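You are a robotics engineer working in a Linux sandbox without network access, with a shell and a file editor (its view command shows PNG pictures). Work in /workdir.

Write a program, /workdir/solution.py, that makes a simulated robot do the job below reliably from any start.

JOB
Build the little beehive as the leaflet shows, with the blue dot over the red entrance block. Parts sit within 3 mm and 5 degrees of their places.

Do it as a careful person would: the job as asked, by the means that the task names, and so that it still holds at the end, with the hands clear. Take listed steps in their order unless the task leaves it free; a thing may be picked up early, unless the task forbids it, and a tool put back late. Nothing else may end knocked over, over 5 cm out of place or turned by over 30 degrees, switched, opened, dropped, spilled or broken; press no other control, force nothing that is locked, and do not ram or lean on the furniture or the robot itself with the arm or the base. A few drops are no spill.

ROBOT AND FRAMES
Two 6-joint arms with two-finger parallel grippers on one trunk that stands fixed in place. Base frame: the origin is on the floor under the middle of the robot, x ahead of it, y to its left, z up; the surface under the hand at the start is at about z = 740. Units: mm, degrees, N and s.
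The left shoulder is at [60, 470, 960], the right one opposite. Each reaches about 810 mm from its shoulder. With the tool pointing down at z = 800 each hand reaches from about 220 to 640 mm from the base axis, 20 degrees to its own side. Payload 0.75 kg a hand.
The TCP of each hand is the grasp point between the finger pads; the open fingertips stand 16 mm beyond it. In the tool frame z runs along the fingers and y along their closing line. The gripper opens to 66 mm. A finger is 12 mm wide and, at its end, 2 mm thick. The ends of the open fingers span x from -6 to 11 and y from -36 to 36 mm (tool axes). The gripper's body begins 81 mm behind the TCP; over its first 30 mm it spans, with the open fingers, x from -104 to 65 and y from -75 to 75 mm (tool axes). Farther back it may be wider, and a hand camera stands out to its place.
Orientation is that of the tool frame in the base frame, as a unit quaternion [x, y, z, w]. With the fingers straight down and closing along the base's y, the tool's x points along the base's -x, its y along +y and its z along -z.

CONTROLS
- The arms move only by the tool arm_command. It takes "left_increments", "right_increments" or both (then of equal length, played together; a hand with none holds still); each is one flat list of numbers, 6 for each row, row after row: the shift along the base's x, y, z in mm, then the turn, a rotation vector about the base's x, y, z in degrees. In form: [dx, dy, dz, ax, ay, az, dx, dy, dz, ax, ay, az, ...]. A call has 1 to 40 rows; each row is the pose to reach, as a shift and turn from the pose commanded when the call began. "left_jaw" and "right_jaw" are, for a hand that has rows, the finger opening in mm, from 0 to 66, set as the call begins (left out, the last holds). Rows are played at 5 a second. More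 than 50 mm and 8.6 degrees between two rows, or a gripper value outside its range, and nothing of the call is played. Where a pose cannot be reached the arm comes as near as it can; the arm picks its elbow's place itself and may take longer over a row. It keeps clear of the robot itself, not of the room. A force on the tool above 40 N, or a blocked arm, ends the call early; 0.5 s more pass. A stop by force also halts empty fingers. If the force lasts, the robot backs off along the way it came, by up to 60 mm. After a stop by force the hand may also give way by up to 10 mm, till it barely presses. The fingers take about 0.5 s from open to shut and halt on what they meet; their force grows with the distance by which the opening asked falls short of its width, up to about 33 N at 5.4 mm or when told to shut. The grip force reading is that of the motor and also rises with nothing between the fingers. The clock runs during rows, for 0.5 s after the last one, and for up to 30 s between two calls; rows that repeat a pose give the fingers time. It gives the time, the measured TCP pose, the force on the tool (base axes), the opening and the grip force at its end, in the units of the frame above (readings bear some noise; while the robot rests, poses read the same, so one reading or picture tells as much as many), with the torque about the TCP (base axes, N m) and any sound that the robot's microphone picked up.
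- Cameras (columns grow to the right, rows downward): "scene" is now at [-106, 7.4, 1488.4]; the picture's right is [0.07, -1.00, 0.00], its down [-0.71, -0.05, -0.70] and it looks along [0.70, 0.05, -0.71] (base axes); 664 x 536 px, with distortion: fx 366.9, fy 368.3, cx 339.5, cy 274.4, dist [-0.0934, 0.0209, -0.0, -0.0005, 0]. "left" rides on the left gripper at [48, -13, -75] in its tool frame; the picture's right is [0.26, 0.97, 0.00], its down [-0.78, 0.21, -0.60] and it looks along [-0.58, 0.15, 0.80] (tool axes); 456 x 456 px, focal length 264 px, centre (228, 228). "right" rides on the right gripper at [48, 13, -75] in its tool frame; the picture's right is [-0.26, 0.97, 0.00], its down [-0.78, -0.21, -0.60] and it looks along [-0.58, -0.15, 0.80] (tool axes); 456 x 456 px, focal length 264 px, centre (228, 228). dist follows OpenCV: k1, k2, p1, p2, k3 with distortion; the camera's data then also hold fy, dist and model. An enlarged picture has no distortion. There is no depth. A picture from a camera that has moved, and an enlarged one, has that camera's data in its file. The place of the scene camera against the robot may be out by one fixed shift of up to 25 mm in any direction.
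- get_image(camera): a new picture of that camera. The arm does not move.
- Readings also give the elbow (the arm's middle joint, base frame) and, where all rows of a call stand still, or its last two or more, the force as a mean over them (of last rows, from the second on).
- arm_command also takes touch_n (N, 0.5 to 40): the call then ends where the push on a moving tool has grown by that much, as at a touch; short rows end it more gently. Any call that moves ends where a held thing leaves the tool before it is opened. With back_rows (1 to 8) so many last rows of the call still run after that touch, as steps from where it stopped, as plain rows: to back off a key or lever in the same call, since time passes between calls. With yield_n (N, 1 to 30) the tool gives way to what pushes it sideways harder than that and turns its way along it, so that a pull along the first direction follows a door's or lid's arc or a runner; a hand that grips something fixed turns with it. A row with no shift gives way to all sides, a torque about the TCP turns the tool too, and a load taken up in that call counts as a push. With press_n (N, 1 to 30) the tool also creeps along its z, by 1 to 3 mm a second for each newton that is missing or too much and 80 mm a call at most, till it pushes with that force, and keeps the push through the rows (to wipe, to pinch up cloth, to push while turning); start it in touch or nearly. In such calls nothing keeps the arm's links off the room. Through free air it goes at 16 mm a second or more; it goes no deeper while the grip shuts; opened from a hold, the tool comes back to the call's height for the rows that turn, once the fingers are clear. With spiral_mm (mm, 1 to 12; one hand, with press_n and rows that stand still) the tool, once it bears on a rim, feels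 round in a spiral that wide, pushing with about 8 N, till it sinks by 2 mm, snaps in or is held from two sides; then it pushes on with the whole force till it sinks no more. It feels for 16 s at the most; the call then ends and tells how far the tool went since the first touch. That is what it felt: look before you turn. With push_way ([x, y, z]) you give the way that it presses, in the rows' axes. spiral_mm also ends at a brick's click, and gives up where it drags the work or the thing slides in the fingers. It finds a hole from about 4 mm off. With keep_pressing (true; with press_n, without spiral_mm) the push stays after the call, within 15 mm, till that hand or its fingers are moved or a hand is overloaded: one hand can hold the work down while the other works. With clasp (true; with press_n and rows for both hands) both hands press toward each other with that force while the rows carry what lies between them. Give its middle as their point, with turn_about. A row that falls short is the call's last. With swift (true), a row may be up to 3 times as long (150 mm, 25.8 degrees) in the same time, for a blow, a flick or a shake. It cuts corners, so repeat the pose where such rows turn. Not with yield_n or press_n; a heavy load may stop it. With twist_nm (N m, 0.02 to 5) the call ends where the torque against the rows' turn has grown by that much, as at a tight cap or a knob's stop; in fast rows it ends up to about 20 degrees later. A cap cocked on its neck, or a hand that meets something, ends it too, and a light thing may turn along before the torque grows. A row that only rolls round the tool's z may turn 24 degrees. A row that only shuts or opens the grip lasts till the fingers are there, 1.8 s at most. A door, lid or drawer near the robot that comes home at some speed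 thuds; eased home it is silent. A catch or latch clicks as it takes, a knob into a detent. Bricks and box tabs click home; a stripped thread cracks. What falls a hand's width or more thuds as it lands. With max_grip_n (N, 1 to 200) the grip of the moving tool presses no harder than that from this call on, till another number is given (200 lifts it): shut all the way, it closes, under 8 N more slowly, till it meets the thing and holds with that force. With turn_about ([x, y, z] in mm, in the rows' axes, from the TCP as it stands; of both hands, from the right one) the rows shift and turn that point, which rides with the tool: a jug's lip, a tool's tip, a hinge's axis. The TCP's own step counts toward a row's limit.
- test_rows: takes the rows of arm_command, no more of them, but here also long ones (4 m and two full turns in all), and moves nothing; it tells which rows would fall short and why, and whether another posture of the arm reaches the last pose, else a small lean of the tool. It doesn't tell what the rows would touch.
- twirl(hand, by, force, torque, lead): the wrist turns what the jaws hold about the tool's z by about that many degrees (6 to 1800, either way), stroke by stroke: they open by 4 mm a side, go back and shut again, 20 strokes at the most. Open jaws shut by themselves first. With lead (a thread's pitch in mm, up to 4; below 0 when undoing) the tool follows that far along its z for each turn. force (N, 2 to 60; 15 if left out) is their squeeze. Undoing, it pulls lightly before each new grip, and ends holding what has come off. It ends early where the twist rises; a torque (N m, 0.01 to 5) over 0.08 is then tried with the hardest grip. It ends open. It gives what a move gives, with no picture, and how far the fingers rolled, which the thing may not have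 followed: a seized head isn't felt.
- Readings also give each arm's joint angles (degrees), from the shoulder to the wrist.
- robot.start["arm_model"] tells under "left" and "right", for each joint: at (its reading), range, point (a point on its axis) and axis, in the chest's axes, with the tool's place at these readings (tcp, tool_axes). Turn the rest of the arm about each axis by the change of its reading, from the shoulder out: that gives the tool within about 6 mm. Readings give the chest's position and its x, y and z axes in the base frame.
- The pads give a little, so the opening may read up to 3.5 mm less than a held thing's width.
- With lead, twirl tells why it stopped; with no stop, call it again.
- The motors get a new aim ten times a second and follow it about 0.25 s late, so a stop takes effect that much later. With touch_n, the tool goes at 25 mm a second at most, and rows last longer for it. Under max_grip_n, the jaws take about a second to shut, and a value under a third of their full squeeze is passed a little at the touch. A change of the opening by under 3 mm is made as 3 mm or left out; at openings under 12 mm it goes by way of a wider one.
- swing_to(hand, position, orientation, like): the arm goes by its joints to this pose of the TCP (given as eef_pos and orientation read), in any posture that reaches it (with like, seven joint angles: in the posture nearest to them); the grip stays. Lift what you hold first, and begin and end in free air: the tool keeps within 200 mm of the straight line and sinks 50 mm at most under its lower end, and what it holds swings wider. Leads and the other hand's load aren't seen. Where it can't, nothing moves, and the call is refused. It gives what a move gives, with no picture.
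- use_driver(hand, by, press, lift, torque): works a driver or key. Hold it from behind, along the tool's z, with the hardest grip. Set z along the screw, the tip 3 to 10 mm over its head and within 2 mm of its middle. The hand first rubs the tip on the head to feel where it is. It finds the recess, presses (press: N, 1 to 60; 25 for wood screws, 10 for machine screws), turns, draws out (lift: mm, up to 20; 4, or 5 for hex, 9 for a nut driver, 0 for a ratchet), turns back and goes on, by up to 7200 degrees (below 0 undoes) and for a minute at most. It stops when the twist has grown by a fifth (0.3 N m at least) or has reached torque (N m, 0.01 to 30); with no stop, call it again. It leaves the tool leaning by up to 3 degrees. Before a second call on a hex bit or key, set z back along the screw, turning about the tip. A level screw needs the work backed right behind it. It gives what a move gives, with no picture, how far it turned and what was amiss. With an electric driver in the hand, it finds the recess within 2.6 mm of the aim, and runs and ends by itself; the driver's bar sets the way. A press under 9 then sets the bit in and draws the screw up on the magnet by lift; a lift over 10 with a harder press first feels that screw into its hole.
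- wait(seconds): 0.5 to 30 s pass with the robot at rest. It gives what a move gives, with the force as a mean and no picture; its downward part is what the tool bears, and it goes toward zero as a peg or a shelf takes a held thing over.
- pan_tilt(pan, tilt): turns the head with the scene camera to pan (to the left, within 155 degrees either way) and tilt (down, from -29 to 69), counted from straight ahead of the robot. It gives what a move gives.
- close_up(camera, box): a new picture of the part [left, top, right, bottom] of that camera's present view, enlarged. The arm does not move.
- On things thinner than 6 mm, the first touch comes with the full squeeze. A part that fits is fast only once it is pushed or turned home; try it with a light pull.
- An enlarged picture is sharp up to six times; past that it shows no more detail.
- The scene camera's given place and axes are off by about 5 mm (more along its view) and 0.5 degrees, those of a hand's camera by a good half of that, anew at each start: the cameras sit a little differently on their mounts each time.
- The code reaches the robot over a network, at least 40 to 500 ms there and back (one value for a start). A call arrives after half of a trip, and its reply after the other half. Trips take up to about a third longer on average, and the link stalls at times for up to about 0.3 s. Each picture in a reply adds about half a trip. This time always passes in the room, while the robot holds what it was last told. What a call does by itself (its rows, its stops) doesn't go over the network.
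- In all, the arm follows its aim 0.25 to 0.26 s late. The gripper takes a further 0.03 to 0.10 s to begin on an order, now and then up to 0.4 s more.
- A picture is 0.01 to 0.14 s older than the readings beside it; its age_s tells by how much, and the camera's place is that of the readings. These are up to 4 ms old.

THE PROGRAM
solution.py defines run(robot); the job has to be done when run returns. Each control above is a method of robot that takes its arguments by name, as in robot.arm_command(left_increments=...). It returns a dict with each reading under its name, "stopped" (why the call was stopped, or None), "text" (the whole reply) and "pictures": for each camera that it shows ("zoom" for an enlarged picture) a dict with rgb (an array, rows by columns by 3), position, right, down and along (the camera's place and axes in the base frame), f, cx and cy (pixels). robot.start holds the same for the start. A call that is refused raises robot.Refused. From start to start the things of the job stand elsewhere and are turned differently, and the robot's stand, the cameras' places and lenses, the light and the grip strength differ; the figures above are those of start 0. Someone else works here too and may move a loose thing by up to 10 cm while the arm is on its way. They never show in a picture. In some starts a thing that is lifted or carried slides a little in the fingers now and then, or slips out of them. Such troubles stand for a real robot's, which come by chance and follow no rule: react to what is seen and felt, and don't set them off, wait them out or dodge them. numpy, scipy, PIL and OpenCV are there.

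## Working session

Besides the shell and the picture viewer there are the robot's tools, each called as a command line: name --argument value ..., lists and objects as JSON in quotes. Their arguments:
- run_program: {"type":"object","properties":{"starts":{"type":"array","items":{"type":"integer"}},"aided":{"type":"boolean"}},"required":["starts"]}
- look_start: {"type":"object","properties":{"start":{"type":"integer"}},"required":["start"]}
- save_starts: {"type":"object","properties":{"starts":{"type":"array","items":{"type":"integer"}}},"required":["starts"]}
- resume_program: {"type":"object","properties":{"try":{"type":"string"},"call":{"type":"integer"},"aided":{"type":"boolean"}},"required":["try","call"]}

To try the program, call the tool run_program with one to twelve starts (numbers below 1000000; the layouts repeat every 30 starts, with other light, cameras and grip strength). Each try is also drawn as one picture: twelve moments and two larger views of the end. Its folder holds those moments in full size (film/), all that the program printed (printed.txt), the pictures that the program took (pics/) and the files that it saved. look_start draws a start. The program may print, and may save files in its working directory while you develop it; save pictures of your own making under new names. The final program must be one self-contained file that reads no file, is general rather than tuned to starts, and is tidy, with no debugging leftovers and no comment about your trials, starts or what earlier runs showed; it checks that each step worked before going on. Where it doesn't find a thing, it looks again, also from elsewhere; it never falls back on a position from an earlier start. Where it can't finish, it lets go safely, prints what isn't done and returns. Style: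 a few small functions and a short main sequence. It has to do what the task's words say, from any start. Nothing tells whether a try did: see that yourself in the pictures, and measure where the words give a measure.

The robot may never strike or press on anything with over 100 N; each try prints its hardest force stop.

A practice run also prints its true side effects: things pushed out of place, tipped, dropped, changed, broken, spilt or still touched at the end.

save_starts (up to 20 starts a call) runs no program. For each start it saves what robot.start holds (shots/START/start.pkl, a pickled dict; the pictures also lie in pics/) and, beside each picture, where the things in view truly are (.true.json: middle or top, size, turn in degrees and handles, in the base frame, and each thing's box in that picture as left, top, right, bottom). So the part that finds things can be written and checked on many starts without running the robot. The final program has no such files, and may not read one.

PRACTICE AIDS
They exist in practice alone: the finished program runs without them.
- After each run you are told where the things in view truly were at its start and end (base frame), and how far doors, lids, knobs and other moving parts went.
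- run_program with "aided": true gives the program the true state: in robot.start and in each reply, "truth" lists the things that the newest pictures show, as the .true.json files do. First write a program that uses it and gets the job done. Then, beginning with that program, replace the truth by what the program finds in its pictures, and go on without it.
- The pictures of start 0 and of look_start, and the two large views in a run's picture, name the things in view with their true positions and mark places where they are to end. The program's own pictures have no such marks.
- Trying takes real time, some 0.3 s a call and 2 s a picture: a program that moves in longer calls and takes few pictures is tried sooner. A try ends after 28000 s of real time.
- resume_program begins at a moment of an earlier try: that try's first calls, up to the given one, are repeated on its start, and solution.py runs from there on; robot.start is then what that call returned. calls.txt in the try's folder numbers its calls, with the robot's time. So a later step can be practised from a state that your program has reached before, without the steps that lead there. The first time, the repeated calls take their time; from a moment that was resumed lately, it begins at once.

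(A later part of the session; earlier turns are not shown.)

run_program --starts '[50,51,53,54,55,56]' --aided true

```text
start 50: the program ran to its end; ended at 1260 s after 453 calls; force stops 0; side effects: none; picture: runs/014_start50/film.png
truly, at the start (base frame, mm): hive floor middle [423.0, 206.0, 766.0], turned -91.0 degrees; entrance block middle [273.0, 204.0, 748.0], turned 56.0 degrees; hive box middle [549.0, 538.0, 795.0], turned -92.0 degrees; queen screen middle [454.0, -159.0, 813.0], turned -115.0 degrees; bee feeder middle [427.0, -264.0, 797.0], turned 100.0 degrees; comb frame middle [540.0, 26.0, 803.0], turned -115.0 degrees; comb frame middle [523.0, -11.0, 803.0], turned -115.0 degrees; comb frame middle [506.0, -47.0, 803.0], turned -115.0 degrees; comb frame middle [489.0, -83.0, 803.0], turned -115.0 degrees; comb frame middle [472.0, -119.0, 803.0], turned -115.0 degrees; cover board middle [302.0, -38.0, 754.0], turned -97.0 degrees; hive roof middle [351.0, 506.0, 778.0], turned -84.0 degrees; comb rack middle [498.0, -65.0, 755.0], turned -115.0 degrees
truly, at the end (base frame, mm): hive floor middle [423.0, 207.0, 766.0], turned -91.0 degrees; entrance block middle [376.0, 207.0, 772.0], turned 88.0 degrees; hive box middle [433.0, 207.0, 835.0], turned -91.0 degrees; queen screen middle [454.0, -160.0, 813.0], turned -115.0 degrees; bee feeder middle [427.0, -264.0, 797.0], turned 100.0 degrees; comb frame middle [436.0, 286.0, 837.0], turned -91.0 degrees; comb frame middle [433.0, 174.0, 837.0], turned -91.0 degrees; comb frame middle [434.0, 258.0, 837.0], turned -91.0 degrees; comb frame middle [433.0, 204.0, 837.0], turned -91.0 degrees; comb frame middle [434.0, 230.0, 837.0], turned 88.0 degrees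; cover board middle [302.0, -38.0, 754.0], turned -97.0 degrees; hive roof middle [351.0, 506.0, 778.0], turned -84.0 degrees
The hive is built.
calls 453 time 1259.6 cpu 445

start 51: the program ran to its end; ended at 1034 s after 318 calls; force stops 0; side effects: hive box is still touched; picture: runs/014_start51/film.png
truly, at the start (base frame, mm): hive floor middle [411.0, 130.0, 766.0], turned -96.0 degrees; entrance block middle [497.0, 276.0, 748.0], turned -178.0 degrees; hive box middle [560.0, 413.0, 795.0], turned -102.0 degrees; queen screen middle [464.0, -244.0, 813.0], turned -101.0 degrees; bee feeder middle [335.0, -318.0, 797.0], turned -14.0 degrees; comb frame middle [501.0, -44.0, 803.0], turned -101.0 degrees; comb frame middle [493.0, -83.0, 803.0], turned -101.0 degrees; comb frame middle [486.0, -122.0, 803.0], turned -101.0 degrees; comb frame middle [479.0, -162.0, 803.0], turned -101.0 degrees; comb frame middle [472.0, -201.0, 803.0], turned -101.0 degrees; cover board middle [304.0, -104.0, 754.0], turned 86.0 degrees; hive roof middle [367.0, 422.0, 778.0], turned -100.0 degrees; comb rack middle [483.0, -142.0, 755.0], turned -101.0 degrees
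truly, at the end (base frame, mm): hive floor middle [402.0, 144.0, 766.0], turned -96.0 degrees; entrance block middle [356.0, 148.0, 772.0], turned 84.0 degrees; hive box middle [412.0, 144.0, 835.0], turned -96.0 degrees; queen screen middle [463.0, -244.0, 813.0], turned -100.0 degrees; bee feeder middle [335.0, -318.0, 797.0], turned -14.0 degrees; comb frame middle [625.0, 216.0, 748.0], turned -6.0 degrees; comb frame middle [422.0, 222.0, 837.0], turned -96.0 degrees; comb frame middle [485.0, -128.0, 803.0], turned -100.0 degrees; comb frame middle [481.0, -162.0, 803.0], turned -101.0 degrees; comb frame middle [471.0, -201.0, 803.0], turned -100.0 degrees; cover board middle [304.0, -104.0, 754.0], turned 86.0 degrees; hive roof middle [367.0, 422.0, 778.0], turned -100.0 degrees; comb rack middle [482.0, -142.0, 755.0], turned -100.0 degrees; beehive leaflet middle [768.0, 57.0, 873.0], turned -93.0 degrees
Not in place: frame, frame, frame, frame.
calls 309 time 1033.6 cpu 471

start 53: the program ran to its end; ended at 474 s after 132 calls; force stops 6, the hardest at 51 N; side effects: hive box is still touched; picture: runs/014_start53/film.png
truly, at the start (base frame, mm): hive floor middle [460.0, 98.0, 766.0], turned -4.0 degrees; entrance block middle [297.0, 153.0, 748.0], turned 81.0 degrees; hive box middle [500.0, 373.0, 795.0], turned -89.0 degrees; queen screen middle [511.0, -271.0, 813.0], turned -94.0 degrees; bee feeder middle [340.0, -324.0, 797.0], turned -75.0 degrees; comb frame middle [524.0, -68.0, 803.0], turned -94.0 degrees; comb frame middle [521.0, -108.0, 803.0], turned -94.0 degrees; comb frame middle [519.0, -148.0, 803.0], turned -94.0 degrees; comb frame middle [516.0, -187.0, 803.0], turned -94.0 degrees; comb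 frame middle [514.0, -227.0, 803.0], turned -94.0 degrees; cover board middle [333.0, -139.0, 754.0], turned -91.0 degrees; hive roof middle [313.0, 407.0, 778.0], turned -92.0 degrees; comb rack middle [518.0, -168.0, 755.0], turned -94.0 degrees; beehive leaflet middle [757.0, 85.0, 873.0], turned -95.0 degrees
truly, at the end (base frame, mm): hive floor middle [460.0, 73.0, 766.0], turned 0.0 degrees; entrance block middle [412.0, 52.0, 773.0], turned -17.0 degrees; hive box middle [458.0, 283.0, 795.0], turned -62.0 degrees; queen screen middle [511.0, -271.0, 813.0], turned -94.0 degrees; bee feeder middle [340.0, -324.0, 797.0], turned -75.0 degrees; comb frame middle [524.0, -68.0, 803.0], turned -94.0 degrees; comb frame middle [521.0, -108.0, 803.0], turned -94.0 degrees; comb frame middle [519.0, -148.0, 803.0], turned -94.0 degrees; comb frame middle [516.0, -187.0, 803.0], turned -94.0 degrees; comb frame middle [514.0, -227.0, 803.0], turned -94.0 degrees; cover board middle [333.0, -139.0, 754.0], turned -91.0 degrees; hive roof middle [269.0, 403.0, 778.0], turned -101.0 degrees; beehive leaflet middle [757.0, 85.0, 873.0], turned -95.0 degrees
Not in place: block, box, frame, frame, frame, frame, frame.
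calls 128 time 474.2 cpu 219

start 54: the program ran to its end; ended at 1702 s after 628 calls; force stops 0; side effects: none; picture: runs/014_start54/film.png
truly, at the start (base frame, mm): hive floor middle [495.0, 108.0, 766.0], turned -176.0 degrees; entrance block middle [308.0, 62.0, 748.0], turned 155.0 degrees; hive box middle [581.0, 392.0, 795.0], turned -95.0 degrees; queen screen middle [549.0, -285.0, 813.0], turned -86.0 degrees; bee feeder middle [503.0, -371.0, 797.0], turned 2.0 degrees; comb frame middle [534.0, -81.0, 803.0], turned -86.0 degrees; comb frame middle [537.0, -121.0, 803.0], turned -86.0 degrees; comb frame middle [540.0, -161.0, 803.0], turned -86.0 degrees; comb frame middle [543.0, -201.0, 803.0], turned -86.0 degrees; comb frame middle [546.0, -241.0, 803.0], turned -86.0 degrees; cover board middle [344.0, -190.0, 754.0], turned -94.0 degrees; hive roof middle [370.0, 376.0, 778.0], turned -97.0 degrees; comb rack middle [541.0, -181.0, 755.0], turned -86.0 degrees
truly, at the end (base frame, mm): hive floor middle [496.0, 109.0, 766.0], turned -177.0 degrees; entrance block middle [493.0, 155.0, 772.0], turned 3.0 degrees; hive box middle [497.0, 97.0, 835.0], turned -177.0 degrees; queen screen middle [549.0, -285.0, 813.0], turned -86.0 degrees; bee feeder middle [503.0, -371.0, 797.0], turned 2.0 degrees; comb frame middle [577.0, 102.0, 837.0], turned 3.0 degrees; comb frame middle [465.0, 95.0, 837.0], turned -176.0 degrees; comb frame middle [550.0, 100.0, 837.0], turned 3.0 degrees; comb frame middle [493.0, 97.0, 837.0], turned 4.0 degrees; comb frame middle [522.0, 98.0, 837.0], turned 3.0 degrees; cover board middle [344.0, -191.0, 754.0], turned -94.0 degrees; hive roof middle [370.0, 377.0, 778.0], turned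 -97.0 degrees
The hive is built.
calls 628 time 1701.7 cpu 602

start 55: the program ran to its end; ended at 924 s after 294 calls; force stops 1, the hardest at 42 N; side effects: hive frame on the floor; picture: runs/014_start55/film.png
truly, at the start (base frame, mm): hive floor middle [506.0, 74.0, 766.0], turned -97.0 degrees; entrance block middle [363.0, 96.0, 748.0], turned -96.0 degrees; hive box middle [675.0, 398.0, 795.0], turned -98.0 degrees; queen screen middle [519.0, -294.0, 813.0], turned -97.0 degrees; bee feeder middle [347.0, -363.0, 797.0], turned -78.0 degrees; comb frame middle [545.0, -92.0, 803.0], turned -97.0 degrees; comb frame middle [540.0, -132.0, 803.0], turned -97.0 degrees; comb frame middle [535.0, -171.0, 803.0], turned -97.0 degrees; comb frame middle [530.0, -211.0, 803.0], turned -97.0 degrees; comb frame middle [525.0, -251.0, 803.0], turned -97.0 degrees; cover board middle [379.0, -156.0, 754.0], turned -96.0 degrees; hive roof middle [454.0, 353.0, 778.0], turned 80.0 degrees; comb rack middle [532.0, -191.0, 755.0], turned -97.0 degrees; beehive leaflet middle [745.0, 9.0, 873.0], turned -95.0 degrees
truly, at the end (base frame, mm): hive floor middle [506.0, 74.0, 766.0], turned -97.0 degrees; entrance block middle [460.0, 78.0, 772.0], turned -97.0 degrees; hive box middle [517.0, 73.0, 835.0], turned -97.0 degrees; queen screen middle [519.0, -295.0, 813.0], turned -97.0 degrees; bee feeder middle [347.0, -363.0, 797.0], turned -78.0 degrees; comb frame middle [539.0, -172.0, 803.0], turned -98.0 degrees; comb frame middle [530.0, -211.0, 803.0], turned -97.0 degrees; comb frame middle [525.0, -251.0, 803.0], turned -97.0 degrees; cover board middle [379.0, -156.0, 754.0], turned -96.0 degrees; hive roof middle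 [454.0, 353.0, 778.0], turned 80.0 degrees; comb rack middle [532.0, -191.0, 755.0], turned -97.0 degrees
Not in place: frame, frame, frame, frame.
calls 285 time 923.2 cpu 312

start 56: the program ran to its end; ended at 619 s after 176 calls; force stops 1, the hardest at 40 N; side effects: none; picture: runs/014_start56/film.png
truly, at the start (base frame, mm): hive floor middle [417.0, 2.0, 766.0], turned -90.0 degrees; entrance block middle [256.0, -49.0, 748.0], turned 122.0 degrees; hive box middle [505.0, 286.0, 795.0], turned -95.0 degrees; queen screen middle [453.0, -369.0, 813.0], turned -93.0 degrees; bee feeder middle [268.0, -506.0, 797.0], turned -57.0 degrees; comb frame middle [462.0, -165.0, 803.0], turned -93.0 degrees; comb frame middle [460.0, -205.0, 803.0], turned -93.0 degrees; comb frame middle [458.0, -245.0, 803.0], turned -93.0 degrees; comb frame middle [456.0, -285.0, 803.0], turned -93.0 degrees; comb frame middle [455.0, -325.0, 803.0], turned -93.0 degrees; cover board middle [284.0, -268.0, 754.0], turned -80.0 degrees; hive roof middle [307.0, 336.0, 778.0], turned -89.0 degrees; comb rack middle [457.0, -265.0, 755.0], turned -93.0 degrees
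truly, at the end (base frame, mm): hive floor middle [417.0, 2.0, 766.0], turned -90.0 degrees; entrance block middle [370.0, 2.0, 772.0], turned 90.0 degrees; hive box middle [429.0, 2.0, 835.0], turned -90.0 degrees; queen screen middle [453.0, -369.0, 813.0], turned -93.0 degrees; bee feeder middle [268.0, -506.0, 797.0], turned -57.0 degrees; comb frame middle [293.0, -66.0, 792.0], turned 0.0 degrees; comb frame middle [460.0, -205.0, 803.0], turned -93.0 degrees; comb frame middle [458.0, -245.0, 803.0], turned -93.0 degrees; comb frame middle [456.0, -285.0, 803.0], turned -93.0 degrees; comb frame middle [455.0, -325.0, 803.0], turned -93.0 degrees; cover board middle [284.0, -268.0, 754.0], turned -80.0 degrees; hive roof middle [307.0, 336.0, 778.0], turned -89.0 degrees
Not in place: frame, frame, frame, frame, frame.
calls 167 time 618.1 cpu 229
```

```bash
cd /workdir && ls && wc -l src/* && ls runs | tail -20
```

```text
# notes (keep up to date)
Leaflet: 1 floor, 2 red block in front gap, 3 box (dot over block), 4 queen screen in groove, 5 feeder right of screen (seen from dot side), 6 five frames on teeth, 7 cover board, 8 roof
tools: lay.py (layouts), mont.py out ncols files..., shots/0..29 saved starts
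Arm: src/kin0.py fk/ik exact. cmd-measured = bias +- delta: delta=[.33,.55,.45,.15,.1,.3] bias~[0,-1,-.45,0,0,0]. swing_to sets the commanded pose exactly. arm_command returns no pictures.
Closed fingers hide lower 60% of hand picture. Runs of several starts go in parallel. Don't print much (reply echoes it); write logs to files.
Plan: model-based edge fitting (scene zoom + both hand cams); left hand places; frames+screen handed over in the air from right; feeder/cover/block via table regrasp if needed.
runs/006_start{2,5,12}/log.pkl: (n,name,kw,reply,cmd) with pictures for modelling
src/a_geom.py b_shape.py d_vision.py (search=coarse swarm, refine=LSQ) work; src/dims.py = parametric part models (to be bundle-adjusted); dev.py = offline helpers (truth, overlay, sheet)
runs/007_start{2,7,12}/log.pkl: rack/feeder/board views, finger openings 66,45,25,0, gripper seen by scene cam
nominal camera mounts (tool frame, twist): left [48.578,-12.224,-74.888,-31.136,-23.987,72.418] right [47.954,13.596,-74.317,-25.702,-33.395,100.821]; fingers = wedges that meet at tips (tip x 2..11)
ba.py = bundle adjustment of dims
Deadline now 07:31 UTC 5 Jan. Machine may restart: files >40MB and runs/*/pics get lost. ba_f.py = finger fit
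ba.py
ba_cams.pkl
ba_models.py
big.py
build.sh
col.py
dev.py
dev_drops.py
dev_extra.py
dev_tail.py
dv.py
ed.py
ev.sh
fr.py
fr2.py
fr3.py
fr4.py
kin1.pkl
lay.py
lg.sh
mont.py
o1.txt
o2.txt
old
ov.py
pics
rp.py
runs
shots
solution.py
src
start0
t1.py
tables.pkl
tconv.py
tfind.py
tfing.py
tl.py
tplan.py
ttab.py
undef.py
v1.py
why.py
  103 src/a_geom.py
  176 src/b_shape.py
   82 src/c_world.py
  215 src/d_vision.py
  179 src/e_arm.py
  191 src/f_find.py
  296 src/g_plan.py
  379 src/h_skill.py
   91 src/i_main.py
 1712 total
012_start2
012_start22
013_start31
013_start33
013_start35
013_start36
013_start37
013_start38
013_start40
013_start41
013_start42
013_start46
013_start47
013_start49
014_start50
014_start51
014_start53
014_start54
014_start55
014_start56
```

```bash
cd /workdir && cat src/a_geom.py src/b_shape.py src/c_world.py
```

```text
"""Builds the little beehive.

Every part has a solid model whose edges are fitted to the pictures of the three cameras. One filter
keeps the places of the parts together with the errors of the arms and cameras. Grasps, hand-overs
and paths are planned in that model, and a part is steered home by its fitted place against the hive.
"""
from collections import namedtuple
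from contextlib import suppress
from functools import cache
from itertools import combinations, islice, product
from operator import attrgetter

import cv2
import numpy as np
from scipy.linalg import block_diag
from scipy.spatial import ConvexHull
from scipy.spatial.transform import Rotation

inv, norm = np.linalg.inv, np.linalg.norm
RNG = np.random.default_rng(0)
TABLE_Z = 740.0


class Trouble(Exception):
    """A step did not work out."""


# ---------------------------------------------------------------- poses (4 x 4, mm and degrees)

def pose(shift=(0, 0, 0), turn=(0, 0, 0)):
    T = np.eye(4)
    T[:3, :3] = cv2.Rodrigues(np.radians(np.asarray(turn, float)))[0]
    T[:3, 3] = shift
    return T


def move(x=0, y=0, z=0):
    return pose((x, y, z))


def rx(angle):
    return pose(turn=(angle, 0, 0))


def ry(angle):
    return pose(turn=(0, angle, 0))


def rz(angle):
    return pose(turn=(0, 0, angle))


def apply(T, points):
    return np.asarray(points, float) @ T[:3, :3].T + T[:3, 3]


def twist(T):
    """Shift and rotation vector of a pose."""
    return np.r_[T[:3, 3], Rotation.from_matrix(T[:3, :3]).as_rotvec(degrees=True)]


def adjoint(T):
    """Turns a small motion in the frame T into the same motion in the outer frame."""
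    A = np.zeros((6, 6))
    A[:3, :3] = A[3:, 3:] = T[:3, :3]
    A[:3, 3:] = np.radians(np.cross(T[:3, 3], T[:3, :3].T).T)
    return A


def apart(A, B, distance, angle):
    """How far two poses are apart, in units of this distance or this angle, whichever gives more."""
    t = twist(inv(A) @ B)
    return max(norm(t[:3]) / distance, norm(t[3:]) / angle)


def between(A, B, share):
    t = twist(inv(A) @ B) * share
    return A @ pose(t[:3], t[3:])


def eased(length):
    """Shares of a way of this many steps, with a gentle start and end."""
    t = np.linspace(0, 1, int(1.4 * length) + 2)[1:]
    return t - 0.06 * np.sin(2 * np.pi * t)


def unit(v):
    return v / np.maximum(norm(v, axis=-1, keepdims=True), 1e-9)


def random_turns(count, spread=None):
    """Poses that only turn: any way, or by about this many degrees about each axis."""
    turns = np.tile(np.eye(4), (count, 1, 1))
    quaternions = RNG.standard_normal((count, 4)) + (0, 0, 0, 115 / spread if spread else 0)
    turns[:, :3, :3] = Rotation.from_quat(quaternions).as_matrix()
    return turns


def tool(point, heading, tilt):
    """A hand that points down, has its camera toward `heading` and leans its fingers that way by `tilt`."""
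    return move(*point) @ rz(heading) @ ry(-tilt) @ rx(180)


# ---------------------------------------------------------------- solid models

TABLE, WOOD, WHITE, RED, BLUE, GREEN, GREY, COMB, ROBOT = range(9)
COLOURS = np.log([(136, 108, 86), (233, 185, 132), (228, 216, 204), (187, 76, 66), (75, 113, 165),
                  (105, 135, 110), (113, 108, 102), (205, 165, 60), (69, 68, 69)])


class Shape:
    """A union of convex solids, each given as (material, corner points)."""

    def __init__(self, solids):
        faces, ends, sides, count = [], [], [], 0
        for _, points in solids:
            planes = ConvexHull(points).equations
            on = np.abs(points @ planes[:, :3].T + planes[:, 3]) < 1e-3
            first = np.unique(on, axis=1, return_index=True)[1]
            planes, on = planes[first], on[:, first]
            faces.append(planes)
            for i, j in combinations(range(len(points)), 2):
                if (on[i] & on[j]).sum() == 2:
                    ends.append((count + i, count + j))
                    sides.append(planes[on[i] & on[j], :3])
            count += len(points)
        most = max(map(len, faces))
        self.planes = np.array([np.resize(f, (most, 4)) for f in faces], np.float32)
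        self.materials = np.array([m for m, _ in solids])
        self.centres = np.array([(p.min(0) + p.max(0)) / 2 for _, p in solids])
        self.radii = np.array([norm(p.max(0) - p.min(0)) / 2 for _, p in solids])
        self.corners, self.ends = np.vstack([p for _, p in solids]), np.array(ends)
        self.edges, self.sides = self.corners[self.ends], np.array(sides)
        self.low, self.high = self.corners.min(0), self.corners.max(0)
        self.middle, self.radius = (self.low + self.high) / 2, norm(self.high - self.low) / 2
        self.points = np.vstack([self.corners, self.outline(np.clip(self.radius / 10, 4, 10))[0]])

    def cast(self, origin, rays):
        """Distance, surface normal and material where each ray first meets the shape."""
        distance, normal = np.full(len(rays), np.inf), np.zeros((len(rays), 3))
        material = np.zeros(len(rays), int)
        centres = self.centres - origin
        ray, solid = np.nonzero((rays @ centres.T) ** 2 > (centres ** 2).sum(1) - self.radii ** 2)
        planes = self.planes[solid]
        slope = np.einsum('nfk,nk->nf', planes[..., :3], rays[ray].astype(np.float32)) + 1e-9
        t = -(self.planes[..., :3] @ origin + self.planes[..., 3])[solid] / slope
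        enter = np.where(slope < 0, t, -np.inf)
        near = enter.max(1)
        hit = np.flatnonzero((near < np.where(slope > 0, t, np.inf).min(1)) & (near > 0))
        hit = hit[np.argsort(-near[hit])]
        distance[ray[hit]] = near[hit]
        normal[ray[hit]] = planes[hit, enter[hit].argmax(1), :3]
        material[ray[hit]] = self.materials[solid[hit]]
        return distance, normal, material

    def clearance(self, points):
        """A lower bound for the distance of each point from the shape."""
        flat = self.planes.reshape(-1, 4)
        heights = points.astype(np.float32) @ flat[:, :3].T + flat[:, 3]
        return heights.reshape(len(points), *self.planes.shape[:2]).max(2).min(1)

    def outline(self, step):
        """Points along all edges, and the edge that each lies on."""
        counts = np.ceil(norm(self.edges[:, 1] - self.edges[:, 0], axis=1) / step).astype(int)
        edge = np.repeat(np.arange(len(counts)), counts)
        share = (np.arange(len(edge)) - np.repeat(np.cumsum(counts) - counts, counts) + 0.5) / counts[edge]
        start, end = self.edges[edge, 0], self.edges[edge, 1]
        return start + share[:, None] * (end - start), edge


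def cuboid(material, xs, ys, zs):
    """A single number stands for the span from minus to plus that number."""
    spans = [(-s, s) if np.isscalar(s) else s for s in (xs, ys, zs)]
    return material, np.array(list(product(*spans)), float)


def prism(material, axis, span, profile):
    """A profile in the other two axes, drawn out over a span along the given axis."""
    return material, np.array([np.insert(np.array(p, float), axis, s) for s in span for p in profile])


def tapered(material, x, y, zs, inset, rise):
    """A cuboid that narrows by `inset` over the lowest `rise` of its height."""
    rings = [(x - inset, y - inset, zs[0]), (x, y, zs[0] + rise), (x, y, zs[1])]
    return material, np.array([(i * a, j * b, z) for a, b, z in rings for i in (-1, 1) for j in (-1, 1)], float)


def mirrored(axis, *solids):
    flip = np.where(np.arange(3) == axis, -1, 1)
    return list(solids) + [(material, points * flip) for material, points in solids]


def circle(radius, count, height=0):
    return [(radius * np.cos(a), height + radius * np.sin(a)) for a in np.arange(count) * 2 * np.pi / count]


def corner_guide(axis, at, span):
    return prism(GREY, 1 - axis, span, [(at, 23.6), (at + 3.9, 23.6), (at + 3.9, 51.7), (at, 45.8)])


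def tooth(x):
    end = min(x + 2.8, 46.5)
    return prism(WOOD, 1, (50.1, 57.8), [(x - 2.8, 84.2), (end, 84.2), (x - 2.8, 87.5), (end, 87.5), (x, 92)])


FINGER = [(ROBOT, np.array([*product((-1.5, 8.4), (0, 1.65), [16]), (19.5, 6.05, -41.4), (20.7, 25.4, -42.4),
                            (-26.9, 6.76, -58.4), (-16.4, 27, -58.4)]))]
KNUCKLE = [cuboid(ROBOT, (-30, 28), (5, 27), (-62, -45)), cuboid(ROBOT, (-26, 23), (7, 32), (-81, -62))]

SHAPES = {name: Shape(solids) for name, solids in {
    'floor': [cuboid(WOOD, 116, (-95, 74), (12, 23.6)), cuboid(WOOD, 107, (50.1, 65), (23.6, 39.3)),
              *[prism(WOOD, 0, (-30, 30), [(y - 2.3, 23.6), (y + 2.3, 23.6), (y, 26.5)]) for y in (-68, -47)],
              *mirrored(0, cuboid(WOOD, (31, 107), (-65, -50.1), (23.6, 39.3)),
                        cuboid(WOOD, (95.1, 107), 50.1, (23.6, 39.3)),
                        *mirrored(1, corner_guide(0, 107.6, (41, 65.3)), corner_guide(1, 65.6, (83, 107.3))))],
    'block': [cuboid(RED, 30, 7.5, (8, 15.5)), *mirrored(0, cuboid(RED, (10, 30), 7.5, (0, 8)))],
    'box': [*mirrored(0, cuboid(WHITE, (95, 107), 57.8, (0, 110))), prism(BLUE, 1, (-65.4, -65), circle(21.7, 12, 45.3)),
            *mirrored(1, cuboid(WHITE, 107, (57.8, 65), (0, 110)), cuboid(WOOD, (-95, 46.5), (50.1, 57.8), (0, 84.2)),
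                      cuboid(WOOD, (53.5, 95), (50.1, 57.8), (0, 84.2)), *map(tooth, range(-94, 47, 28)))],
    'screen': [tapered(GREY, 2.5, 57, (19, 123), 2, 5), tapered(GREY, 2.5, 49.1, (0, 20), 2, 5),
               cuboid(WHITE, 2.6, 45.2, (28, 108))],
    'feeder': [*mirrored(0, cuboid(BLUE, (15, 18), 48, (3.5, 114))), *mirrored(1, cuboid(BLUE, 15, (45, 48), (3.5, 114))),
               cuboid(BLUE, 15, 2, (3.5, 114)), tapered(BLUE, 18, 48, (0, 4.5), 3, 3.5)],
    'frame': [cuboid(WOOD, 10, 56.5, (79, 87.2)), cuboid(WOOD, 3.8, 12.8, (87.2, 102)), tapered(WOOD, 6, 46, (0, 7), 2, 4),
              *mirrored(1, cuboid(WOOD, 6, (40, 46), (7, 79))), cuboid(COMB, 1, 40, (7, 79))],
    'board': [cuboid(WOOD, 107, 65, (5, 9.6)), cuboid(WOOD, 80, 40, (0, 5)), prism(WOOD, 2, (9.6, 28), circle(12.1, 12))],
    'roof': [cuboid(GREEN, 122.5, 8.5, (56, 76)),
             prism(WOOD, 0, (-115.7, 115.7), [(-73.5, 0), (73.5, 0), (73.5, 28), (0, 56), (-73.5, 28)]),
             *mirrored(1, prism(GREEN, 0, (-122.5, 122.5), [(0, 61), (83, 28.8), (81.8, 25.6), (0, 57.3)]))],
    'rack': [cuboid(GREY, 120, 60, (0, 12)), *[cuboid(GREY, (x + 7, x + 33), 60, (12, 30)) for x in range(-100, 21, 40)],
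             *[cuboid(GREY, span, 60, (12, 30)) for span in ((-120, -107), (67, 96.5), (103.5, 120))]],
    'leaflet': [prism(WHITE, 0, (-210, 210), [(-96, 0), (39, 265), (96, 0)])],
    'trunk': [cuboid(ROBOT, (-210, 120), (-1060, 120), (-167, -127))],
    'shoulder': [cuboid(ROBOT, 70, 70, (-127, -45)), cuboid(ROBOT, 25, 50, (-45, 20))],
    'upper arm': [cuboid(ROBOT, 22, 48, (-25, 70)), cuboid(ROBOT, 16, 24, (70, 270)), cuboid(ROBOT, (-20, 82), 46, (270, 322))],
    'forearm': [cuboid(ROBOT, (-15, 75), 46, 20), cuboid(ROBOT, (75, 198), 22, 17)],
    'cuff': [cuboid(ROBOT, (-102, 13), 27, 21), cuboid(ROBOT, (-102, -42), 22, (21, 37))],
    'wrist': [cuboid(ROBOT, (-12, 72), 26, (-18, 38))],
    'palm': [cuboid(ROBOT, (-28, 26), 75, (-104, -81)), cuboid(ROBOT, (-70, 28), 32, (-130, -100)),
             cuboid(ROBOT, (-112, -62), 25, (-150, -88)), cuboid(ROBOT, (40, 65), 26, (-94, -70))],
    'finger+': FINGER, 'finger-': mirrored(1, *FINGER)[1:], 'knuckle+': KNUCKLE, 'knuckle-': mirrored(1, *KNUCKLE)[2:],
}.items()}


def room(these, those, enough=30.0):
    """The least distance between two lists of (shape, pose), or `enough` where it is more."""
    least = enough
    for (a, A), (b, B) in product(these, those):
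        if norm(apply(A, a.middle) - apply(B, b.middle)) < a.radius + b.radius + least:
            for first, second, T in ((a, b, inv(B) @ A), (b, a, inv(A) @ B)):
                p = apply(T, first.points)
                p = p[((p > second.low - max(least, 0)) & (p < second.high + max(least, 0))).all(1)]
                least = min(least, second.clearance(p).min(initial=least))
    return least


def headroom(these):
    """The height of the lowest corner of a list of (shape, pose) over the table."""
    return min(apply(T, shape.corners)[:, 2].min() for shape, T in these) - TABLE_Z


def leeway(these, those, enough):
    """Like `room`, with the table among the others."""
    return min(headroom(these), room(these, those, enough))


def cast(solids, origin, rays):
    """Distance, normal and material of what each ray meets first in a list of (shape, pose), else of the table."""
    distance = (TABLE_Z - 3 - origin[2]) / np.minimum(rays[:, 2], -1e-3)
    normal, material = np.tile([0., 0., 1.], (len(rays), 1)), np.full(len(rays), TABLE)
    for shape, T in solids:
        centre = apply(T, shape.middle) - origin
        if ((rays @ centre) ** 2 > centre @ centre - shape.radius ** 2).any():
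            d, n, m = shape.cast(apply(inv(T), origin), rays @ T[:3, :3])
            nearer = d < distance
            distance[nearer], normal[nearer], material[nearer] = d[nearer], n[nearer] @ T[:3, :3].T, m[nearer]
    return distance, normal, material


# ---------------------------------------------------------------- what is believed about the room

class Body:
    """Something with a pose, fixed to a parent body or to the room."""

    def __init__(self, name, local, parent):
        self.name, self.shape, self.local, self.parent, self.slot = name, SHAPES.get(name), local, parent, None
        self.lost = self.fell = False

    @property
    def pose(self):
        return self.local if self.parent is None else self.parent.pose @ self.local

    @property
    def middle(self):
        return apply(self.pose, self.shape.middle)

    def rides_on(self, other):
        return self is other or (self.parent is not None and self.parent.rides_on(other))


def solids_of(bodies):
    return [(body.shape, body.pose) for body in bodies]


class World:
    """All bodies, and one covariance over the six coordinates of each body whose place is uncertain."""

    def __init__(self):
        self.solids, self.unsure, self.covariance, self.table = [], [], np.zeros((0, 0)), None

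    def add(self, name, local=np.eye(4), parent=None, spread=None):
        body = Body(name, local, parent)
        if body.shape:
            self.solids.append(body)
        if spread is not None:
            body.slot = slice(len(self.covariance), len(self.covariance) + 6)
            self.covariance = block_diag(self.covariance, np.diag(np.square(spread)))
            self.unsure.append(body)
        return body

    def riders(self, body):
        return [b for b in self.solids if b.rides_on(body)]

    def others(self, *bodies):
        """Shape and pose of all that rides on none of these bodies."""
        return solids_of(b for b in self.solids if not any(map(b.rides_on, bodies)))

    def loosen(self, body, spread, frame=None):
        """Allow for a motion of the body; the spread is meant in `frame`, else upright about its middle."""
        A = adjoint(inv(body.pose) @ (move(*body.middle) if frame is None else frame))
        self.covariance[body.slot, body.slot] += A @ np.diag(np.square(spread)) @ A.T

    def put(self, body, T, parent=None):
        """Give the body a new place and forget what was known about the old one."""
        body.parent, body.local = parent, T if parent is None else inv(parent.pose) @ T
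        self.covariance[body.slot] = self.covariance[:, body.slot] = 0

    def fade(self, body, kept, spread):
        """Keep only a share of a body's small error, and let a new one of this spread take its place."""
        body.local = between(np.eye(4), body.local, kept)
        self.covariance[body.slot] *= kept
        self.covariance[:, body.slot] *= kept
        self.loosen(body, np.sqrt(1 - kept ** 2) * np.array(spread), body.pose)

    def motion(self, body):
        """How the body moves in the room with each uncertain coordinate."""
        M = np.zeros((6, len(self.covariance)))
        for link in self.unsure:
            if body.rides_on(link):
                M[:, link.slot] = adjoint(link.pose)
        return M

    def state(self):
        return [b.local for b in self.unsure], self.covariance.copy()

    def restore(self, state, shift=0):
        self.covariance = state[1].copy()
        for body, local, c in zip(self.unsure, state[0], (shift + np.zeros(len(state[1]))).reshape(-1, 6)):
            body.local = local @ pose(c[:3], c[3:])
```

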